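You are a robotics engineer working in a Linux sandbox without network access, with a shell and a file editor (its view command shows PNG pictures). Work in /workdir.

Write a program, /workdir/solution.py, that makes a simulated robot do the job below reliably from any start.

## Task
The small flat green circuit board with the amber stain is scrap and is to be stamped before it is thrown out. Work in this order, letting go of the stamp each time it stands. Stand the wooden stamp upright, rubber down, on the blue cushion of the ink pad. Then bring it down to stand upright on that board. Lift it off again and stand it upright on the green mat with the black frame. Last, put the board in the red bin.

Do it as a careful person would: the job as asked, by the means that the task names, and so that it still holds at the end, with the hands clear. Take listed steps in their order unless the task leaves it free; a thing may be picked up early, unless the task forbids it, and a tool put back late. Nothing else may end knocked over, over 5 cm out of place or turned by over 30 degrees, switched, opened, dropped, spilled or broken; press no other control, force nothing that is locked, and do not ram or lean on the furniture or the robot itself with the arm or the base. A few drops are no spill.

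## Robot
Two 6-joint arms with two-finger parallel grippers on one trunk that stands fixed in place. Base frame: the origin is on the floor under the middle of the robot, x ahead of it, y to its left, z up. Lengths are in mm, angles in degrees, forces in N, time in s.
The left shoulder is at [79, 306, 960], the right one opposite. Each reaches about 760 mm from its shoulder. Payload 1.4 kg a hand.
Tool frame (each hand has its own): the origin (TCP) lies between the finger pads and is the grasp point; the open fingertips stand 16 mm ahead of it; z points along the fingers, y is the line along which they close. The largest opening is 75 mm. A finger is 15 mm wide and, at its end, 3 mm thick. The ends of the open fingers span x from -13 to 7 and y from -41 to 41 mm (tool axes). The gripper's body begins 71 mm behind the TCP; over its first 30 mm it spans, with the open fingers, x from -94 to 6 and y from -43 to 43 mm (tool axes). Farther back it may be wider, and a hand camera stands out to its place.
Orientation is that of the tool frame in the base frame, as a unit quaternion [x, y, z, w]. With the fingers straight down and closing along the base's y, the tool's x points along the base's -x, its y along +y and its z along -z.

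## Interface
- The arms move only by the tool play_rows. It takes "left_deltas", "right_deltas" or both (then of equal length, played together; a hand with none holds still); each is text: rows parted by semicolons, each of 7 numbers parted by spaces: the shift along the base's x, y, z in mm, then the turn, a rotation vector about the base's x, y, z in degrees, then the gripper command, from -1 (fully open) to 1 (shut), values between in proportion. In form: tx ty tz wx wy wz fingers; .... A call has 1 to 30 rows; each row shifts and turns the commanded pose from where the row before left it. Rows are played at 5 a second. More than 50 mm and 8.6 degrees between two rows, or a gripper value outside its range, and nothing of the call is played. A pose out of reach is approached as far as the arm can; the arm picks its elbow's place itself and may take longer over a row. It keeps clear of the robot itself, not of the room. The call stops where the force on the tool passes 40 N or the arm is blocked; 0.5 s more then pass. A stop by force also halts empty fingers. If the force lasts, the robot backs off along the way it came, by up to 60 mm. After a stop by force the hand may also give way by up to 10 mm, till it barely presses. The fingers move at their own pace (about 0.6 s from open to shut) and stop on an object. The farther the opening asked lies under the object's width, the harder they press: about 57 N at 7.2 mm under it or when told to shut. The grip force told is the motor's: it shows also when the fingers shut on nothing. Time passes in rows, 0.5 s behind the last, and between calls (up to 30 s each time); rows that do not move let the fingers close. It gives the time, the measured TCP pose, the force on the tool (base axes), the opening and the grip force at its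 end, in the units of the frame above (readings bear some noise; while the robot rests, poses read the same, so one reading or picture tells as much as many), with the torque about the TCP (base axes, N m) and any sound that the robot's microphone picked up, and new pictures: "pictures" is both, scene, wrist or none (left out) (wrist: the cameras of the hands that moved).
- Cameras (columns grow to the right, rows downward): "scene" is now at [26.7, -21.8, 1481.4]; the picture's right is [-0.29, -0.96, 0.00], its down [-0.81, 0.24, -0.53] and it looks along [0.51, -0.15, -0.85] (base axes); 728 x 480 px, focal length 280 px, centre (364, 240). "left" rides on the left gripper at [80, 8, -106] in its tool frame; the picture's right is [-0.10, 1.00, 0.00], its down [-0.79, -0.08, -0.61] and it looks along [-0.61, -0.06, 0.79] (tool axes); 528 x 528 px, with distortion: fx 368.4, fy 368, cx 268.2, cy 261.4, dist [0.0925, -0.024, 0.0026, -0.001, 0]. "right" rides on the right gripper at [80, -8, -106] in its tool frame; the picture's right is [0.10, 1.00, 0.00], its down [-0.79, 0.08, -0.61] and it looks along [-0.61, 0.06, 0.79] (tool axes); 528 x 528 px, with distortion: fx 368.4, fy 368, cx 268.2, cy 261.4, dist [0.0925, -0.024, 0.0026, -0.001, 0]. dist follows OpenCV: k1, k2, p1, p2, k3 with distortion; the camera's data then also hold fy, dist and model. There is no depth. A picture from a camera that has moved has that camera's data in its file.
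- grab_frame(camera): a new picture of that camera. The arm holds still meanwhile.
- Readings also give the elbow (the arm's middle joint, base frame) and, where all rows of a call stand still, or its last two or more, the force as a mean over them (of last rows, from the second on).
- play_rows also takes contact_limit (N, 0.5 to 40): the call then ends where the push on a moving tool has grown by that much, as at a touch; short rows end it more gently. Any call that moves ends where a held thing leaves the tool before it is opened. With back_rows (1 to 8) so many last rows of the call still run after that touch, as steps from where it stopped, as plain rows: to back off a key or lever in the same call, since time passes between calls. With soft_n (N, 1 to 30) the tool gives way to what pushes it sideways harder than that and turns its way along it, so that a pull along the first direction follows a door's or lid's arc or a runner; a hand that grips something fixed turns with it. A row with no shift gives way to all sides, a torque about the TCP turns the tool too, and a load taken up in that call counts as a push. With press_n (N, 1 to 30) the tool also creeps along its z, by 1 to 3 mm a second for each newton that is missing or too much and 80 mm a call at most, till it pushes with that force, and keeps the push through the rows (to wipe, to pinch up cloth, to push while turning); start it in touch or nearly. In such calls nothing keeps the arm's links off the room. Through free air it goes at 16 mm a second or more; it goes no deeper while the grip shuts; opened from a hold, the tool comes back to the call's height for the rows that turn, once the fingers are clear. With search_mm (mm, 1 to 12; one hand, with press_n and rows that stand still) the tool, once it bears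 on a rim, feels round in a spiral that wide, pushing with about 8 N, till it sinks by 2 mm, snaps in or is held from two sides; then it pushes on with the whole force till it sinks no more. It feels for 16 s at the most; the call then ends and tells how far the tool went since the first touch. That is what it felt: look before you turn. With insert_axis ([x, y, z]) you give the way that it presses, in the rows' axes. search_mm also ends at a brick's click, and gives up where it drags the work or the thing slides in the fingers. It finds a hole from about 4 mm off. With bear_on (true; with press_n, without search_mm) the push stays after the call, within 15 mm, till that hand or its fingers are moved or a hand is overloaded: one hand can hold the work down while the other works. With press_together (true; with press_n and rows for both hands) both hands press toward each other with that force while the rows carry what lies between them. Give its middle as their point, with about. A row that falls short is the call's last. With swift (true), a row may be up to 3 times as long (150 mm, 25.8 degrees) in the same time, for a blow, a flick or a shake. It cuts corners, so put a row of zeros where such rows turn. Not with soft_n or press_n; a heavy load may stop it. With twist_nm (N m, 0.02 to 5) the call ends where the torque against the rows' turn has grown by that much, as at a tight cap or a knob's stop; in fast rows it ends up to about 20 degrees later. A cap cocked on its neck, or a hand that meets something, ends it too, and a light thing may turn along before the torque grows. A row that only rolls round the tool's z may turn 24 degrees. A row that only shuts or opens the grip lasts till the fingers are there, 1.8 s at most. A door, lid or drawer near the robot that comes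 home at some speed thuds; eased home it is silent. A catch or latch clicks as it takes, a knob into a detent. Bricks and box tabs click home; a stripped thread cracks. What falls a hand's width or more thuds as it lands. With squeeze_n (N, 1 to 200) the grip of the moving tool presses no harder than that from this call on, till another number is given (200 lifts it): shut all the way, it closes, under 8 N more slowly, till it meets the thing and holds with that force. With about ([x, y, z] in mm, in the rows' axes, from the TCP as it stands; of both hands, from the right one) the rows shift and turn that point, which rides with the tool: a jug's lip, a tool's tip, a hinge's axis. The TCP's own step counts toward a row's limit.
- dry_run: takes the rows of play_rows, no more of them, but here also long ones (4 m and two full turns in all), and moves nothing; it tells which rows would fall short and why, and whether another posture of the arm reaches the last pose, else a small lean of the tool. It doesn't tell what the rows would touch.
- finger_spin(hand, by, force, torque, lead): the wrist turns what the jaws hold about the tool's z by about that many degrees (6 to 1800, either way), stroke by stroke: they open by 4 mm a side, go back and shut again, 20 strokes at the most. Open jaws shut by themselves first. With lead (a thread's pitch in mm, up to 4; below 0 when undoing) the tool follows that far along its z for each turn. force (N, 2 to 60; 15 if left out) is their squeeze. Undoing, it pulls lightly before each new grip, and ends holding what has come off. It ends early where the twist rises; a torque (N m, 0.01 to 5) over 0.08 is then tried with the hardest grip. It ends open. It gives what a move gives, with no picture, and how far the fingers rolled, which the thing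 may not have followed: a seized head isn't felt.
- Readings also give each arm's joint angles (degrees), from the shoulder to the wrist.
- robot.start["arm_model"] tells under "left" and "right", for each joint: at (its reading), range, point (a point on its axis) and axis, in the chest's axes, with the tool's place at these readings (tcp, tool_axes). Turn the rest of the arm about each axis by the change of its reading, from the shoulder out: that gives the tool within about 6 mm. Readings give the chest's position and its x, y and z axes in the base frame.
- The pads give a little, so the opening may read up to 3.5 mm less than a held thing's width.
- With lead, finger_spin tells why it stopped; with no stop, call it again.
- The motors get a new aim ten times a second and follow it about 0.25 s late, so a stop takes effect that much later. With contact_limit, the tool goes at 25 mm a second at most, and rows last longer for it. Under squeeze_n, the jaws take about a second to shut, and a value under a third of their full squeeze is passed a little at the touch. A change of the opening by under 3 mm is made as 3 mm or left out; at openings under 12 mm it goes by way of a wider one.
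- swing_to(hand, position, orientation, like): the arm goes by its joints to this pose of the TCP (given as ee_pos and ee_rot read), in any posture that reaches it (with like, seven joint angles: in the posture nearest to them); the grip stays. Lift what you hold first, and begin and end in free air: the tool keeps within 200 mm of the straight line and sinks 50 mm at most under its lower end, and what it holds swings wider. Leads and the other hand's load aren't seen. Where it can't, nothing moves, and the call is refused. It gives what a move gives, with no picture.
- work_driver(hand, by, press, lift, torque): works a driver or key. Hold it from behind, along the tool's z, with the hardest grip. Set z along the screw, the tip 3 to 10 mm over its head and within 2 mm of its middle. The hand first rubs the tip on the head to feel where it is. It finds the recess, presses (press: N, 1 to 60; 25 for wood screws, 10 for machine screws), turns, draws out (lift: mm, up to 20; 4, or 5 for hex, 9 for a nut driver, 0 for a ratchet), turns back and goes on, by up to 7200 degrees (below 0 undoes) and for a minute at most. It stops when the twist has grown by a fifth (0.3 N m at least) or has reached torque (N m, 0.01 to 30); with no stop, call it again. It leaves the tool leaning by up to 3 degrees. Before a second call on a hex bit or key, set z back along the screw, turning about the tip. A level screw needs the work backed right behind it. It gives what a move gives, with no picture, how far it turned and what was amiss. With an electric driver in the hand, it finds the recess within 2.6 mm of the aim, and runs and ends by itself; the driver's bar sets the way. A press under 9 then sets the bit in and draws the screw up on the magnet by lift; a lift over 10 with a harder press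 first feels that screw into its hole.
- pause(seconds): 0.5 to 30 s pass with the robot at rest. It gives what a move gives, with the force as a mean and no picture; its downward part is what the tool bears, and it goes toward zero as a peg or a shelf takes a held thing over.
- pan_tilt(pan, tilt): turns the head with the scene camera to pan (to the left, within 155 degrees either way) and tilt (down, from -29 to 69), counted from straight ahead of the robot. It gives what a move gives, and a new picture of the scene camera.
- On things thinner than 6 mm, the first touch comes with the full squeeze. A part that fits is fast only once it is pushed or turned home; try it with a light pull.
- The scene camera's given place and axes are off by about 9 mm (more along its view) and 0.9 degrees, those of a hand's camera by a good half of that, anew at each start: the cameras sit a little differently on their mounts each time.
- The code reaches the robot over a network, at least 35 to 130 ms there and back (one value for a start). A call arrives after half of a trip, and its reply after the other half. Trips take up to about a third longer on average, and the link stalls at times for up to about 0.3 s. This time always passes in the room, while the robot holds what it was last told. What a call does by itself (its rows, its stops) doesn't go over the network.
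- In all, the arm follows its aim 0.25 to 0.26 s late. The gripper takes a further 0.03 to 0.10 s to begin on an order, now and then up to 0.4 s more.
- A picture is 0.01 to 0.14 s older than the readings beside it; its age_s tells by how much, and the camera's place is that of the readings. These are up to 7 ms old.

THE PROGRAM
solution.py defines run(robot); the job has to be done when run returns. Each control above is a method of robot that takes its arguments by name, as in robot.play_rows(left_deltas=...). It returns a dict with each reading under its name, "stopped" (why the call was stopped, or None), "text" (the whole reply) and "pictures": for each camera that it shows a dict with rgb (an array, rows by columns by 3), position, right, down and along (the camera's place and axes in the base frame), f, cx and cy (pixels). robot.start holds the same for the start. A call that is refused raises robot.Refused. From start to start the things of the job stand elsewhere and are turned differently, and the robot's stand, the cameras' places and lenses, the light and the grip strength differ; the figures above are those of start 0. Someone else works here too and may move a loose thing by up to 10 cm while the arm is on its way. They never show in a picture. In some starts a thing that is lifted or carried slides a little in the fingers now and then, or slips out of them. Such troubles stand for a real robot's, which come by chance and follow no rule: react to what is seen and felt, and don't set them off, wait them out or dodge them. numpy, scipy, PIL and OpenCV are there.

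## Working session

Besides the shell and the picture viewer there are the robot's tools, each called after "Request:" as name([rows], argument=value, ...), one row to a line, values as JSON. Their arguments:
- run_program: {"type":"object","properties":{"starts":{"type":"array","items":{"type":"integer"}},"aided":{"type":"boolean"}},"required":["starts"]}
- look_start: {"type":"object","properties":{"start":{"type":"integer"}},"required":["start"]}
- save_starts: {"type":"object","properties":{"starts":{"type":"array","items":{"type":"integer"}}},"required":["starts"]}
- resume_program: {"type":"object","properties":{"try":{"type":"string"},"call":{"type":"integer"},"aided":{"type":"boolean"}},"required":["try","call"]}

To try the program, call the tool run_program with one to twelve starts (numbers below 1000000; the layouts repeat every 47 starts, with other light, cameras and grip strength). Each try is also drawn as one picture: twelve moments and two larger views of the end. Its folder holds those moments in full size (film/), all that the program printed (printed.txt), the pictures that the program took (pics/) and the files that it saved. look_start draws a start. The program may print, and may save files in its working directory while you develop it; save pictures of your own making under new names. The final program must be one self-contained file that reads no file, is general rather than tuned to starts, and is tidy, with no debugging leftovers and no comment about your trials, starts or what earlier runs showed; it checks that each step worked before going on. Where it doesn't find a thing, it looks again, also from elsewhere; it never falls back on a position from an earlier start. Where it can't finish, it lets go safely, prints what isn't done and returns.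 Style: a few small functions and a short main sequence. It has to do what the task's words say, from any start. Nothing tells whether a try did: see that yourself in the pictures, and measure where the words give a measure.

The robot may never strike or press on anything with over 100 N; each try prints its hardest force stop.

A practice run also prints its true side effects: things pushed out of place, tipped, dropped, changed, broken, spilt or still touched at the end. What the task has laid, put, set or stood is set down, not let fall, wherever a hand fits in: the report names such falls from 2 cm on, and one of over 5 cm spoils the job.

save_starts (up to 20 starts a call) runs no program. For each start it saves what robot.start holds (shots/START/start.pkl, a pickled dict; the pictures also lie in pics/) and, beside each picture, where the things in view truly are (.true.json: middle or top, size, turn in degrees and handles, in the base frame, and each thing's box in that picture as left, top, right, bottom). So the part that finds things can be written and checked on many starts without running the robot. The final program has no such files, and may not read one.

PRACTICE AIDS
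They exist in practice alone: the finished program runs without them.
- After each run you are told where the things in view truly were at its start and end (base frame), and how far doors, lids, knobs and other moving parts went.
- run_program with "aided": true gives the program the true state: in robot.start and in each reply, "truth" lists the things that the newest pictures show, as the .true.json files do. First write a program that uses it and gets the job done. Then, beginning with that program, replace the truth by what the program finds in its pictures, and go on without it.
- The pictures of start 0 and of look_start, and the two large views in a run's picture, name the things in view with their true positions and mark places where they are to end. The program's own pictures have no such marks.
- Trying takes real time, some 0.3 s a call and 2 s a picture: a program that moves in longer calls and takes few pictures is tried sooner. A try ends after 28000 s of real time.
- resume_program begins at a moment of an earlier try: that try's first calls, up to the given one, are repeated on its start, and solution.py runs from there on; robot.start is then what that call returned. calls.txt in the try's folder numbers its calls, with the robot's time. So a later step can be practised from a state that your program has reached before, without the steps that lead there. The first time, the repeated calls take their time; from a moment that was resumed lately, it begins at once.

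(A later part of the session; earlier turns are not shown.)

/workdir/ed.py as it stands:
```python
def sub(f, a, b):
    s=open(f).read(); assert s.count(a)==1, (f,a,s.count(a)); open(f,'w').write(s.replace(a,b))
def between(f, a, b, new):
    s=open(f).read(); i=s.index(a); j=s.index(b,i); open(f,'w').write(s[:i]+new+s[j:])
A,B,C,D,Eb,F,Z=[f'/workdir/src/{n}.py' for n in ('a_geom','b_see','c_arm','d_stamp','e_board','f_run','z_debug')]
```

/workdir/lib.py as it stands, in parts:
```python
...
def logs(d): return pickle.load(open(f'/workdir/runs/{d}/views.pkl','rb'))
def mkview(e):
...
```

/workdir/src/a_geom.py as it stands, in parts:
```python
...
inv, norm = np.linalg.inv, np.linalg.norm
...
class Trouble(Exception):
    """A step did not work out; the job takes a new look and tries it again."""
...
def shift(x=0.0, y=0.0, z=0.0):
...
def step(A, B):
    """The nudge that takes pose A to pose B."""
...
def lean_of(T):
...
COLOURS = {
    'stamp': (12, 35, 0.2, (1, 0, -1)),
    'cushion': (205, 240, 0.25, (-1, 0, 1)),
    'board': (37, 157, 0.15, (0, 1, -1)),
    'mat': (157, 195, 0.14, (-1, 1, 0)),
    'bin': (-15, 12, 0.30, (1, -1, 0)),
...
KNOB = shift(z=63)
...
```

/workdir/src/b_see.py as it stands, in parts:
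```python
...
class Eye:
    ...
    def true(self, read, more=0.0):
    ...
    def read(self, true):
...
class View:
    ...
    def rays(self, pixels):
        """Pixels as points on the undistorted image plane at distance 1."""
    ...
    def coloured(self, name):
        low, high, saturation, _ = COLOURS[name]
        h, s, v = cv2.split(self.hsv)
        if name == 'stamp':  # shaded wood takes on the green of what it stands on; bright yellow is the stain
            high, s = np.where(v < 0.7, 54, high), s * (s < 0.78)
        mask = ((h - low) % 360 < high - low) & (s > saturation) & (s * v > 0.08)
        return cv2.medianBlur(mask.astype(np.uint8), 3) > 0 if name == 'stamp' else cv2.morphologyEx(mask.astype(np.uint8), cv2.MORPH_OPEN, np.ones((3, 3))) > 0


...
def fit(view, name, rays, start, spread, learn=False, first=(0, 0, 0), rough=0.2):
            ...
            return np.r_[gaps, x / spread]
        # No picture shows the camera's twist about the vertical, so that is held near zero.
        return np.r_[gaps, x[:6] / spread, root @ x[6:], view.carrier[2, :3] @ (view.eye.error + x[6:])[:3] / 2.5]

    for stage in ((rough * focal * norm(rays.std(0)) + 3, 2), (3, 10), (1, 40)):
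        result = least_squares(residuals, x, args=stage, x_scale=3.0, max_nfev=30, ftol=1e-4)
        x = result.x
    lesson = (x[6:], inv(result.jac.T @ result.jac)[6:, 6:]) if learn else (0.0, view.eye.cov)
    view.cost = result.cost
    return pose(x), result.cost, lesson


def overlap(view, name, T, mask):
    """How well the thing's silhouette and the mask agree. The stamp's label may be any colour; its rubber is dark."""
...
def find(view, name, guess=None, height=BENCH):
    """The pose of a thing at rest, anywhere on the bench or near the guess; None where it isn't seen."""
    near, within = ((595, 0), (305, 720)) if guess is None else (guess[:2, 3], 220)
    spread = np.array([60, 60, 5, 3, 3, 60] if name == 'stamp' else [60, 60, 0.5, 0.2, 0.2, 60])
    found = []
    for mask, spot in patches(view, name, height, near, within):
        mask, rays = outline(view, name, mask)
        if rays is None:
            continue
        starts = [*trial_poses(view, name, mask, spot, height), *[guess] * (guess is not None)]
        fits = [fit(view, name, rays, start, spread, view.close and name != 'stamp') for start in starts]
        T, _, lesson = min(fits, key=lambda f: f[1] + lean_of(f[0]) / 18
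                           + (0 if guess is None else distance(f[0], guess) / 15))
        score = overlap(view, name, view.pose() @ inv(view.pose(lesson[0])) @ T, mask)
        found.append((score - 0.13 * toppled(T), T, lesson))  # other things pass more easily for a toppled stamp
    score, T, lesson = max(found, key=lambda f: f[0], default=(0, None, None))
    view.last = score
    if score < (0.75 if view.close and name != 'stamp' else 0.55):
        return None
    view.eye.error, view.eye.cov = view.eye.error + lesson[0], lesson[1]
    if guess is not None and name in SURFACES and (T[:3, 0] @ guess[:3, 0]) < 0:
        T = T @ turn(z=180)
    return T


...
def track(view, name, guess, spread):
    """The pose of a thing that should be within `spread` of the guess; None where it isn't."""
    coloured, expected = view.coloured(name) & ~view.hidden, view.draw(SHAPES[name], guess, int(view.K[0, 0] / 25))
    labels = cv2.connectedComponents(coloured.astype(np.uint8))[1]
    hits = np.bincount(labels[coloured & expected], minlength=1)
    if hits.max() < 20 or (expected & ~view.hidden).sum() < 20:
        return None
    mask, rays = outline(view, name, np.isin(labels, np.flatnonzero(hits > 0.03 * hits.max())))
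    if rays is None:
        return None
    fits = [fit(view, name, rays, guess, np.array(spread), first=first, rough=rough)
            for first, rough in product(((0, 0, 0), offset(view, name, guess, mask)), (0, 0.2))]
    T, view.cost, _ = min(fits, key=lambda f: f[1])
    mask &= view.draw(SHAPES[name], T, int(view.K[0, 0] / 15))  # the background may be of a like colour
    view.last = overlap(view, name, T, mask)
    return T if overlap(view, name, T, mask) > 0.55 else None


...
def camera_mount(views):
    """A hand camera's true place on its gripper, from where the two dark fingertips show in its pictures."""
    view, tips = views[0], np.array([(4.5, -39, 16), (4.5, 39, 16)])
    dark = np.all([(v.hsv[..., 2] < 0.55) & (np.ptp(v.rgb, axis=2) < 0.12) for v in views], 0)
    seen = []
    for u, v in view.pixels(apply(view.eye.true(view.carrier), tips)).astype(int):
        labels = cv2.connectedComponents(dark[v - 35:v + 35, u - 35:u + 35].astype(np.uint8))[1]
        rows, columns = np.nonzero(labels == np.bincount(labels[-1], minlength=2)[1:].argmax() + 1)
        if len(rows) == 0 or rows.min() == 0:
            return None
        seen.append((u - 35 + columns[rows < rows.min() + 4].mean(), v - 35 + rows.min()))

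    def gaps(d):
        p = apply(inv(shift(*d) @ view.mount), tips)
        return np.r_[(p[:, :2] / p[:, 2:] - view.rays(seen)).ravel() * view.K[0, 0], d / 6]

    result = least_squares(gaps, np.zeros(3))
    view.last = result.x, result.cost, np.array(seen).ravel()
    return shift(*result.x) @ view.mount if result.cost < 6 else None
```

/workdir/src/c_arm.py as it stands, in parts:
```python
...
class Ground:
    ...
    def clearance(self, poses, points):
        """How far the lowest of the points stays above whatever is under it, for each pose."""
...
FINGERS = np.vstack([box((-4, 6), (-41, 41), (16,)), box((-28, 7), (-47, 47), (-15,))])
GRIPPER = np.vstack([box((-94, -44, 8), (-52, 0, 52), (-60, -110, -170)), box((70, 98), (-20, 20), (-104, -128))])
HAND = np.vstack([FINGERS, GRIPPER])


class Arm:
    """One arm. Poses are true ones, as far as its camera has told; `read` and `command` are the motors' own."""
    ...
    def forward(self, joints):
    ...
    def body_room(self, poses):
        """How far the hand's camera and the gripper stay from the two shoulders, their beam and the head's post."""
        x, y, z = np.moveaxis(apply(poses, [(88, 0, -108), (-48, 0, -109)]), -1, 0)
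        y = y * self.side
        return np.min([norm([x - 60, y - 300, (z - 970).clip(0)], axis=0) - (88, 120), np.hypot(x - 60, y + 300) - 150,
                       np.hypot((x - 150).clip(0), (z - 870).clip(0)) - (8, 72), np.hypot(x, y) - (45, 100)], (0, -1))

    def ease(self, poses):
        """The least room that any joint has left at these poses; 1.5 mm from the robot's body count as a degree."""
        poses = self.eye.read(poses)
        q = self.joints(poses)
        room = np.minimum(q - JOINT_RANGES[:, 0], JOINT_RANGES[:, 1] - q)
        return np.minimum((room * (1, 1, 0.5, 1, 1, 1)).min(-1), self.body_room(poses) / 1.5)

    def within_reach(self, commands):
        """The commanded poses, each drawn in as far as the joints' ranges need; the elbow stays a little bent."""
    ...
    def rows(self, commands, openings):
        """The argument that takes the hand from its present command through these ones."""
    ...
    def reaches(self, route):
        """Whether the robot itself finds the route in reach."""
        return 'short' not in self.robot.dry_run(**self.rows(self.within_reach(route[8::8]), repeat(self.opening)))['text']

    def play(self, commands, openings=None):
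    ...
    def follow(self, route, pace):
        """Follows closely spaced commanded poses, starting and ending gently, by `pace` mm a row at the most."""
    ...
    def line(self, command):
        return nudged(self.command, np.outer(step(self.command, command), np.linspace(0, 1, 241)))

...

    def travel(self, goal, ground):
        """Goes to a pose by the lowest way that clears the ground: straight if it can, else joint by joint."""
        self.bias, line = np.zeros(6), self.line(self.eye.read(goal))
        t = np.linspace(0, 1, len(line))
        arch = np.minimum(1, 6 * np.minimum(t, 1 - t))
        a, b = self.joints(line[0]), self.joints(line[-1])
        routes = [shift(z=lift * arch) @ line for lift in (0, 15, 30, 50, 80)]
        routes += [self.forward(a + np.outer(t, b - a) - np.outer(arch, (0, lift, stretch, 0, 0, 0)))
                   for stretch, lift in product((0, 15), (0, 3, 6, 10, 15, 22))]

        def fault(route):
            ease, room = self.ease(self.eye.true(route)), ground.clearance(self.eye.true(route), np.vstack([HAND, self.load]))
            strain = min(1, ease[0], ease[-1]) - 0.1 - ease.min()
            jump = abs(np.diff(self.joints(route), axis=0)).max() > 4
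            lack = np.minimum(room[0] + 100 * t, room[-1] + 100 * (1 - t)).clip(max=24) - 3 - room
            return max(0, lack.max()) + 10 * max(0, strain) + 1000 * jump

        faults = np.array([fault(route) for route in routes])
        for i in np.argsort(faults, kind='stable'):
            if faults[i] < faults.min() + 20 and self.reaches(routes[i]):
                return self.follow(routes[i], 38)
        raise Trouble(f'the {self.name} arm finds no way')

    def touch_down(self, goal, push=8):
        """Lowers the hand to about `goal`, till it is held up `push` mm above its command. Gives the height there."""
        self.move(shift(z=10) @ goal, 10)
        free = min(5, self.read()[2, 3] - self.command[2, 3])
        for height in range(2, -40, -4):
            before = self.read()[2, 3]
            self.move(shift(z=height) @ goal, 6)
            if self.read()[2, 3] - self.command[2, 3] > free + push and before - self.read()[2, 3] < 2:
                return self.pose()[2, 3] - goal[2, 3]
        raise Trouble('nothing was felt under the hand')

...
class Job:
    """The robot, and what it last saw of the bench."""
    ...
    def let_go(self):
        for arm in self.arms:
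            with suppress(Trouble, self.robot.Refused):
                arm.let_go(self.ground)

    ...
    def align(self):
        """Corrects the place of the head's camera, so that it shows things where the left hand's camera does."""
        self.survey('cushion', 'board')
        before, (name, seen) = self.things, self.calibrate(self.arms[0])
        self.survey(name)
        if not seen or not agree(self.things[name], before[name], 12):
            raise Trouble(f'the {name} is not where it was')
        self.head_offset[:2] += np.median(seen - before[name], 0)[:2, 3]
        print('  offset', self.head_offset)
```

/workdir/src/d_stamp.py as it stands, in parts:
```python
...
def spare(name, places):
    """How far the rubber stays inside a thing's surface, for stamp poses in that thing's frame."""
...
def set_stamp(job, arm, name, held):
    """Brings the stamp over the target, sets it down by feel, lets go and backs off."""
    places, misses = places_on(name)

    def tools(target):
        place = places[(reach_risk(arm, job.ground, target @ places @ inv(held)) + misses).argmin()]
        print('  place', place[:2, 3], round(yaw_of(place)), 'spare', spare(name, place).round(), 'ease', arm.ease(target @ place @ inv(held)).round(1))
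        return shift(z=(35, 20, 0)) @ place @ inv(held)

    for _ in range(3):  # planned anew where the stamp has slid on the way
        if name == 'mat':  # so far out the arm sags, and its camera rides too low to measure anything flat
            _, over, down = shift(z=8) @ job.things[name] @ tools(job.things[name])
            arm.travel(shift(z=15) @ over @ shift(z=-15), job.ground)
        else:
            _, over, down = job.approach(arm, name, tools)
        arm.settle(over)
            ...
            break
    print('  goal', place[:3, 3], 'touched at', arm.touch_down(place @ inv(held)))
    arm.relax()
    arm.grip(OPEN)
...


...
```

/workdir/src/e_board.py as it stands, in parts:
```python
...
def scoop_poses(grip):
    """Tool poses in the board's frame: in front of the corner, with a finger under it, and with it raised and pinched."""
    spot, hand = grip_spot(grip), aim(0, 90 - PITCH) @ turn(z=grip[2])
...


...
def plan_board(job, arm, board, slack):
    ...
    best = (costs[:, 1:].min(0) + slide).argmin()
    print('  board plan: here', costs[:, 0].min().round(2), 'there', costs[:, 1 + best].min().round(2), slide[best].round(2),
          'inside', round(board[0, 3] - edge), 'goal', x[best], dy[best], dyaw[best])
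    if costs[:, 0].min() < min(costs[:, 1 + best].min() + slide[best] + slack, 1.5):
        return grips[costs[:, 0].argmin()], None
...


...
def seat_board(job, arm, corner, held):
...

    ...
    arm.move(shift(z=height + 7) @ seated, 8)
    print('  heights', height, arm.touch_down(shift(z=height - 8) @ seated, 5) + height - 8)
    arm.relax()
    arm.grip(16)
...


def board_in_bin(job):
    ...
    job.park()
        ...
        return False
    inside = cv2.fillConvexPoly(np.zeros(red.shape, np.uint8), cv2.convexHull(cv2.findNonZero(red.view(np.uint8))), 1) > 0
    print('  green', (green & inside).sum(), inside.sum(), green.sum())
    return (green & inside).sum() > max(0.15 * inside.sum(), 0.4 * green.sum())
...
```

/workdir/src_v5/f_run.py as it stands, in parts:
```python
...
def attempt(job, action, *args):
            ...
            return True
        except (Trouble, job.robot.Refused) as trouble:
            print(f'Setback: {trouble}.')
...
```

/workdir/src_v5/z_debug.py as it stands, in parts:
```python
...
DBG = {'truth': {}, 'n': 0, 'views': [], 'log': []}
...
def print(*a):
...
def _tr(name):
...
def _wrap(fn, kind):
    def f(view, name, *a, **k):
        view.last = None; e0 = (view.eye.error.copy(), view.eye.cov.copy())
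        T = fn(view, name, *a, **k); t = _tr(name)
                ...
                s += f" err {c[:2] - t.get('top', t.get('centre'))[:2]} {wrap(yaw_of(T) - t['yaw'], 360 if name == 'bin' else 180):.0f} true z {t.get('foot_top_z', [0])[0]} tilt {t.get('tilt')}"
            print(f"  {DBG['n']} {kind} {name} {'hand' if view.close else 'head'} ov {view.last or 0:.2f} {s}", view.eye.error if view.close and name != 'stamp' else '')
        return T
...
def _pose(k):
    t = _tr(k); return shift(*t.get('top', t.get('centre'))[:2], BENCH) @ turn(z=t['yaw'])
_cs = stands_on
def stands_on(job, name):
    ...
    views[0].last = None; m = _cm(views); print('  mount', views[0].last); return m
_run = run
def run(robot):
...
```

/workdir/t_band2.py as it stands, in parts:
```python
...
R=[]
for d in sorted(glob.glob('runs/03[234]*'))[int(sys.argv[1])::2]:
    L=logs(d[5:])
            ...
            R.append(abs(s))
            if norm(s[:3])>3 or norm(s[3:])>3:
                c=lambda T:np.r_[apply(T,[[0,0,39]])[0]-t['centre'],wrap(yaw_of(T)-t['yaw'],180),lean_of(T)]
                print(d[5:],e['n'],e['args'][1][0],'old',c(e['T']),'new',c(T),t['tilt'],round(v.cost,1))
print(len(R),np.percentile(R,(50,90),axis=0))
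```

```bash
cd /workdir && cp -r src src_v6 && python3 - <<'E'
from ed import *
import re
sub(B,"""        mask = ((h - low) % 360 < high - low) & (s > saturation) & (s * v > 0.08)
        return cv2.medianBlur(mask.astype(np.uint8), 3) > 0 if name == 'stamp' else cv2.morphologyEx(mask.astype(np.uint8), cv2.MORPH_OPEN, np.ones((3, 3))) > 0
""","""        mask = np.uint8(((h - low) % 360 < high - low) & (s > saturation) & (s * v > 0.08))
        if name == 'stamp':
            return cv2.medianBlur(mask, 3) > 0
        return cv2.morphologyEx(mask, cv2.MORPH_OPEN, np.ones((3, 3))) > 0
""")
sub(B,"    view.cost = result.cost\n","")
sub(B,"    view.last = score\n","")
sub(B,"    T, view.cost, _ = min(fits, key=lambda f: f[1])\n","    T = min(fits, key=lambda f: f[1])[0]\n")
sub(B,"    view.last = overlap(view, name, T, mask)\n","")
sub(B,"    view.last = result.x, result.cost, np.array(seen).ravel()\n","")
sub(C,"        print('  offset', self.head_offset)\n","")
sub(D,"    print('  goal', place[:3, 3], 'touched at', arm.touch_down(place @ inv(held)))\n","    arm.touch_down(place @ inv(held))\n")
sub(Eb,"    print('  heights', height, arm.touch_down(shift(z=height - 8) @ seated, 5) + height - 8)\n","    arm.touch_down(shift(z=height - 8) @ seated, 5)\n")
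sub(Eb,"""    print('  board plan: here', costs[:, 0].min().round(2), 'there', costs[:, 1 + best].min().round(2), slide[best].round(2),
          'inside', round(board[0, 3] - edge), 'goal', x[best], dy[best], dyaw[best])
""","")
for f in (D,Eb):
    s=open(f).read(); s=re.sub(r"^ +print\('  .*\n","",s,flags=re.M); open(f,'w').write(s)
E
grep -n "print" src/[a-f]_*.py; awk 'length>120{print FILENAME": "FNR": "length}' src/[a-f]_*.py; cat build.sh; cat src/b_see.py | sed -n 78,150p
```

```text
src/f_run.py:11:            print(f'Setback: {trouble}.')
src/f_run.py:24:    print('Not done: ' + '; '.join(step[0] for step in steps) + '.' if steps else 'Done.')
src/c_arm.py: 110: 123
src/c_arm.py: 160: 126
src/e_board.py: 26: 122
src/e_board.py: 206: 122
#!/bin/bash
cd /workdir
cat src/a_geom.py src/b_see.py src/c_arm.py src/d_stamp.py src/e_board.py src/f_run.py > solution.py
[ "$1" = final ] || cat src/z_debug.py >> solution.py
[ -f "src/y_$1.py" ] && cat src/y_$1.py >> solution.py
python -c "import ast;ast.parse(open('solution.py').read())"


def outline(view, name, mask):
    """The mask filled in, and rays through its visible outline, set to a fraction of a pixel."""
    mask = closed = mask.astype(np.uint8)
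    if name == 'stamp':  # thin things of a like colour are cut off, and gaps are bridged
        thin, wide = (cv2.getStructuringElement(cv2.MORPH_ELLIPSE, (2 * int(mask.sum() ** 0.5 / k) + 1,) * 2)
                      for k in (28, 7))
        mask = cv2.morphologyEx(mask, cv2.MORPH_OPEN, thin)
        closed = cv2.morphologyEx(mask, cv2.MORPH_CLOSE, wide)
    contours = cv2.findContours(closed, cv2.RETR_EXTERNAL, cv2.CHAIN_APPROX_NONE)[0]
    if not contours:
        return mask, None
    if name != 'stamp':
        contours = [cv2.convexHull(np.vstack(contours))]
    filled = cv2.drawContours(np.zeros(mask.shape, np.uint8), contours, -1, 1, -1)
    p = np.vstack(cv2.findContours(filled, cv2.RETR_EXTERNAL, cv2.CHAIN_APPROX_NONE)[0])[:, 0]
    p = p[(cv2.dilate(mask, np.ones((3, 3))) > view.hidden)[p[:, 1], p[:, 0]]]
    p = p[::len(p) // 200 + 1]
    smooth = cv2.GaussianBlur(filled.astype(np.float32), (0, 0), 2)
    n = -np.stack(np.gradient(smooth)[::-1], -1)[p[:, 1], p[:, 0]]
    n /= norm(n, axis=1, keepdims=True) + 1e-9
    s = np.arange(-3, 3.6, 0.5)
    line = p[:, None] + n[:, None] * s[:, None]
    profile = map_coordinates(view.rgb @ COLOURS[name][3], line.transpose(2, 0, 1)[::-1], order=1, mode='nearest')
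    fall = (-np.diff(profile)).clip(0) ** 2
    p = p + n * (fall @ (s[1:] - 0.25) / (fall.sum(1) + 1e-9))[:, None]
    sharpness = fall.max(1, initial=0) ** 0.5
    keep = sharpness > 0.009
    if name == 'stamp':  # its outline doesn't run where the wood fades into ink
        ink = (abs(view.hsv[..., 0] - 285) < 45) & (np.ptp(view.rgb, axis=2) > 0.05)
        keep &= ~np.any([map_coordinates(ink, (p + out * n).T[::-1], order=0) for out in (2, 4, 6)], 0)
        keep &= sharpness > 0.5 * np.percentile(np.r_[sharpness, 0], 75)
    p = p[keep]
    return filled > 0, view.rays(p) if len(p) >= 20 else None


def outline_gaps(shape, T, rays):
    """How far outside of the shape's silhouette each ray passes; T is the shape's pose from the camera."""
    gaps = []
    for part in shape:
        p = apply(T, part)
        p = p[:, :2] / p[:, 2:].clip(5)
        hull = p[cv2.convexHull(p.astype(np.float32), returnPoints=False)[:, 0]]
        side = np.roll(hull, -1, 0) - hull
        n = side[:, ::-1] * (1, -1) / (norm(side, axis=1, keepdims=True) + 1e-12)
        gaps.append((rays @ n.T - (hull * n).sum(1)).max(1))
    return np.min(gaps, 0)


def bare_faces(T):
    """The stamp's long side that a camera sees, and its rubber if that shows too; T is its pose from the camera."""
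    _, y, z, _ = inv(T)[:, 3]
    return [LABEL * (1, np.sign(y), 1), RUBBER][:1 + (z < 0)]


def fit(view, name, rays, start, spread, learn=False, first=(0, 0, 0), rough=0.2):
    """The pose near `start` whose silhouette follows the rays, its cost, and what it teaches about the camera."""
    root = np.linalg.cholesky(inv(view.eye.cov)).T
    focal, fixed = view.K[0, 0], inv(view.pose())
    x = np.r_[first, np.zeros(7 if learn else 3)]
    pivot = KNOB if name == 'stamp' else np.eye(4)

    def pose(x):
        return nudged(start @ pivot, x[:6]) @ inv(pivot)

    def residuals(x, soft, weight):
        T = (inv(view.pose(x[6:])) if learn else fixed) @ pose(x)
        gaps = outline_gaps(SHAPES[name], T, rays)
        if name == 'stamp':
            for other in (np.minimum(gaps, outline_gaps([BLOCK], T, rays)),
                          *(outline_gaps([face], T, rays) for face in bare_faces(T))):
                gaps = np.where(abs(other) < abs(gaps), other, gaps)
```

```bash
cd /workdir && python3 - <<'E'
from ed import *
between(B,"def outline(view","def outline_gaps",'''def solid(name, mask):
    """The mask cleaned, and filled in. Thin things of a like colour are cut off the stamp; the others are convex."""
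    mask = closed = mask.astype(np.uint8)
    if name == 'stamp':
        thin, wide = (cv2.getStructuringElement(cv2.MORPH_ELLIPSE, (2 * int(mask.sum() ** 0.5 / k) + 1,) * 2)
                      for k in (28, 7))
        mask = cv2.morphologyEx(mask, cv2.MORPH_OPEN, thin)
        closed = cv2.morphologyEx(mask, cv2.MORPH_CLOSE, wide)
    contours = cv2.findContours(closed, cv2.RETR_EXTERNAL, cv2.CHAIN_APPROX_NONE)[0]
    if contours and name != 'stamp':
        contours = [cv2.convexHull(np.vstack(contours))]
    return mask, cv2.drawContours(np.zeros(mask.shape, np.uint8), contours, -1, 1, -1)


def sharpened(view, name, p, normals):
    """Outline pixels set to a fraction of a pixel along their normals, without those where no true edge is."""
    s = np.arange(-3, 3.6, 0.5)
    line = p[:, None] + normals[:, None] * s[:, None]
    profile = map_coordinates(view.rgb @ COLOURS[name][3], line.transpose(2, 0, 1)[::-1], order=1, mode='nearest')
    fall = (-np.diff(profile)).clip(0) ** 2
    p = p + normals * (fall @ (s[1:] - 0.25) / (fall.sum(1) + 1e-9))[:, None]
    sharpness = fall.max(1) ** 0.5
    keep = sharpness > 0.009
    if name == 'stamp':  # it doesn't end where its wood fades into ink
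        ink = (abs(view.hsv[..., 0] - 285) < 45) & (np.ptp(view.rgb, axis=2) > 0.05)
        keep &= ~np.any([map_coordinates(ink, (p + out * normals).T[::-1], order=0) for out in (2, 4, 6)], 0)
        keep &= sharpness > 0.5 * np.percentile(np.r_[sharpness, 0], 75)
    return p[keep]


def outline(view, name, mask):
    """The mask filled in, and rays through its visible outline; no rays where too little of it shows."""
    mask, filled = solid(name, mask)
    if not filled.any():
        return filled > 0, None
    p = np.vstack(cv2.findContours(filled, cv2.RETR_EXTERNAL, cv2.CHAIN_APPROX_NONE)[0])[:, 0]
    p = p[(cv2.dilate(mask, np.ones((3, 3))) > view.hidden)[p[:, 1], p[:, 0]]]
    p = p[::len(p) // 200 + 1]
    smooth = cv2.GaussianBlur(filled.astype(np.float32), (0, 0), 2)
    slopes = np.stack(np.gradient(smooth)[::-1], -1)[p[:, 1], p[:, 0]]
    p = sharpened(view, name, p, -slopes / (norm(slopes, axis=1, keepdims=True) + 1e-9))
    return filled > 0, view.rays(p) if len(p) >= 20 else None


''')
between(C,"    def travel(self","    def touch_down",'''    def routes(self, goal):
        """Ways to a pose, the low and straight ones first, then those that go joint by joint."""
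        line = self.line(self.eye.read(goal))
        arch = np.minimum(1, 6 * np.minimum(ALONG, 1 - ALONG))
        joints = np.linspace(self.joints(line[0]), self.joints(line[-1]), len(line))
        return ([shift(z=lift * arch) @ line for lift in (0, 15, 30, 50, 80)]
                + [self.forward(joints - np.outer(arch, (0, lift, stretch, 0, 0, 0)))
                   for stretch, lift in product((0, 15), (0, 3, 6, 10, 15, 22))])

    def fault(self, route, ground):
        """How much a route lacks in room over the ground and in the joints' ranges, beyond what its ends do."""
        poses = self.eye.true(route)
        ease, room = self.ease(poses), ground.clearance(poses, np.vstack([HAND, self.load]))
        strain = min(1, ease[0], ease[-1]) - 0.1 - ease.min()
        jump = abs(np.diff(self.joints(route), axis=0)).max() > 4
        lack = np.minimum(room[0] + 100 * ALONG, room[-1] + 100 * (1 - ALONG)).clip(max=24) - 3 - room
        return max(0, lack.max()) + 10 * max(0, strain) + 1000 * jump

    def travel(self, goal, ground):
        """Goes to a pose by the lowest way that clears the ground."""
        self.bias, routes = np.zeros(6), self.routes(goal)
        faults = np.array([self.fault(route, ground) for route in routes])
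        for i in np.argsort(faults, kind='stable'):
            if faults[i] < faults.min() + 20 and self.reaches(routes[i]):
                return self.follow(routes[i], 38)
        raise Trouble(f'the {self.name} arm finds no way')

''')
sub(C,"np.outer(step(self.command, command), np.linspace(0, 1, 241))","np.outer(step(self.command, command), ALONG)")
sub(C,"HAND = np.vstack([FINGERS, GRIPPER])\n","HAND = np.vstack([FINGERS, GRIPPER])\nALONG = np.linspace(0, 1, 241)  # a route is a pose for each of these fractions of the way\n")
between(C,"        return np.min([norm([x - 60","    def ease",'''        return np.min([norm([x - 60, y - 300, (z - 970).clip(0)], axis=0) - (88, 120),
                       np.hypot(x - 60, y + 300) - 150,
                       np.hypot((x - 150).clip(0), (z - 870).clip(0)) - (8, 72),
                       np.hypot(x, y) - (45, 100)], (0, -1))

''')
sub(Eb,"Tool poses in the board's frame: in front of the corner, with a finger under it, and with it raised and pinched.","Tool poses in the board's frame: before the corner, with a finger under it, and with it raised and pinched.")
sub(Eb,"""    inside = cv2.fillConvexPoly(np.zeros(red.shape, np.uint8), cv2.convexHull(cv2.findNonZero(red.view(np.uint8))), 1) > 0
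""","""    inside = solid('bin', red)[1] > 0
""")
sub(F,"except (Trouble, job.robot.Refused) as trouble:","except Exception as trouble:")
sub(C,"with suppress(Trouble, self.robot.Refused):","with suppress(Exception):")
# debug tail
sub(Z,"view.last = None; e0","DBG['ov'] = 0; e0")
sub(Z,"ov {view.last or 0:.2f}","ov {DBG['ov']:.2f}")
between(Z,"_cs = stands_on","_run = run",'''_ov = overlap
def overlap(*a):
    DBG['ov'] = _ov(*a); return DBG['ov']
_cs = stands_on
def stands_on(job, name):
    r = _cs(job, name)
    print('  stands', name, 'spare', spare(name, inv(job.things[name]) @ job.things['stamp']).round(1))
    if _tr(name) and _tr('stamp'): print('  TRUE', name, 'spare', spare(name, inv(_pose(name)) @ _pose('stamp')).round(), 'tilt', _tr('stamp')['tilt'])
    return r
_td = Arm.touch_down
def touch_down(s, goal, *a):
    h = _td(s, goal, *a); print('  goal', sys._getframe(1).f_code.co_name, goal[:3, 3], 'touched at', h); return h
Arm.touch_down = touch_down
_ps = plan_stamp
def plan_stamp(job, name):
    arm, grip = _ps(job, name); print('  plan', name, arm.name, 'tilt', round(180 - lean_of(grip)), round((inv(grip) @ KNOB)[2, 3])); return arm, grip
_pb = plan_board
def plan_board(job, arm, board, slack):
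    grip, goal = _pb(job, arm, board, slack); print('  board plan', grip, 'inside', round(board[0, 3] - job.ground.edge), 'edge', round(job.ground.edge), goal is not None and step(board, goal)); return grip, goal
_bh = board_in_hand
def board_in_hand(view, arm, held, gap):
    h = _bh(view, arm, held, gap); print('  in hand', step(held, h)); return h
_bb = board_in_bin
def board_in_bin(job):
    r = _bb(job); print('  in bin', r); return r
_lg = Job.let_go
def let_go(job):
    if not isinstance(sys.exc_info()[1], Trouble): print(traceback.format_exc()[-700:])
    _lg(job)
Job.let_go = let_go
''')
E
cat > t_sum.py <<'E'
import sys,os,re
for d in sorted(os.listdir('runs')):
    if not any(d.startswith(p) for p in sys.argv[1:]): continue
    L=open(f'runs/{d}/log.txt').read().split('\n');o=[]
    for i,l in enumerate(L):
        w=l.split()
        if l.startswith('  goal'): o.append({'set_stamp':'t','slide_board':'S','seat_board':'h'}.get(w[1],'t')+'%+.0f'%float(w[-1]))
        if l.startswith('  stands'): o.append(w[1][0]+'%.0f'%float(w[-1]))
        if l.startswith('  TRUE'): o[-1]+='/%.0f'%float(w[3])+('' if w[-1]=='0' else '!tilt'+w[-1])
        if l.startswith('Setback'): o.append('<%s @%s>'%(l[9:40],next(x.split()[0 if x[2]!=' ' else 1] for x in L[i::-1] if re.match(r' +>? ?\d+ ',x))))
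        if l.startswith('  #'): o.append('#'+l[4:90])
        if l.startswith(('Not done','Trace')): o.append(l[:40])
    print(d,' '.join(o))
E
./build.sh; awk 'length>120{print FILENAME": "FNR": "length}' src/[a-f]_*.py; sed -i 's/,round(v.cost,1))/)/' t_band2.py; sed -i "s#runs/03\[234\]\*#runs/035*#; s/>3 or norm(s\[3:\])>3/>.1/" t_band2.py; python3 t_band2.py 0; python3 - <<'E'
import sys;sys.path.insert(0,'/workdir')
from lib import *
e=logs('035_start100')[0];v=mkview(e);m=np.zeros(v.hidden.shape,bool)
for name in ('stamp','bin'):
    print(outline(v,name,m)[1]);m2=m.copy();m2[:2,:9]=1;print(outline(v,name,m2)[1])
E
```

```text
src/c_arm.py: 113: 123
65 [[0. 0. 0. 0. 0. 0.]
 [0. 0. 0. 0. 0. 0.]]
None
None
None
None
```

```bash
cd /workdir && python3 - <<'E'
from ed import *
sub(C,"""        return 'short' not in self.robot.dry_run(**self.rows(self.within_reach(route[8::8]), repeat(self.opening)))['text']
""","""        rows = self.rows(self.within_reach(route[8::8]), repeat(self.opening))
        return 'short' not in self.robot.dry_run(**rows)['text']
""")
E
./build.sh
```

```text
(no output)
```

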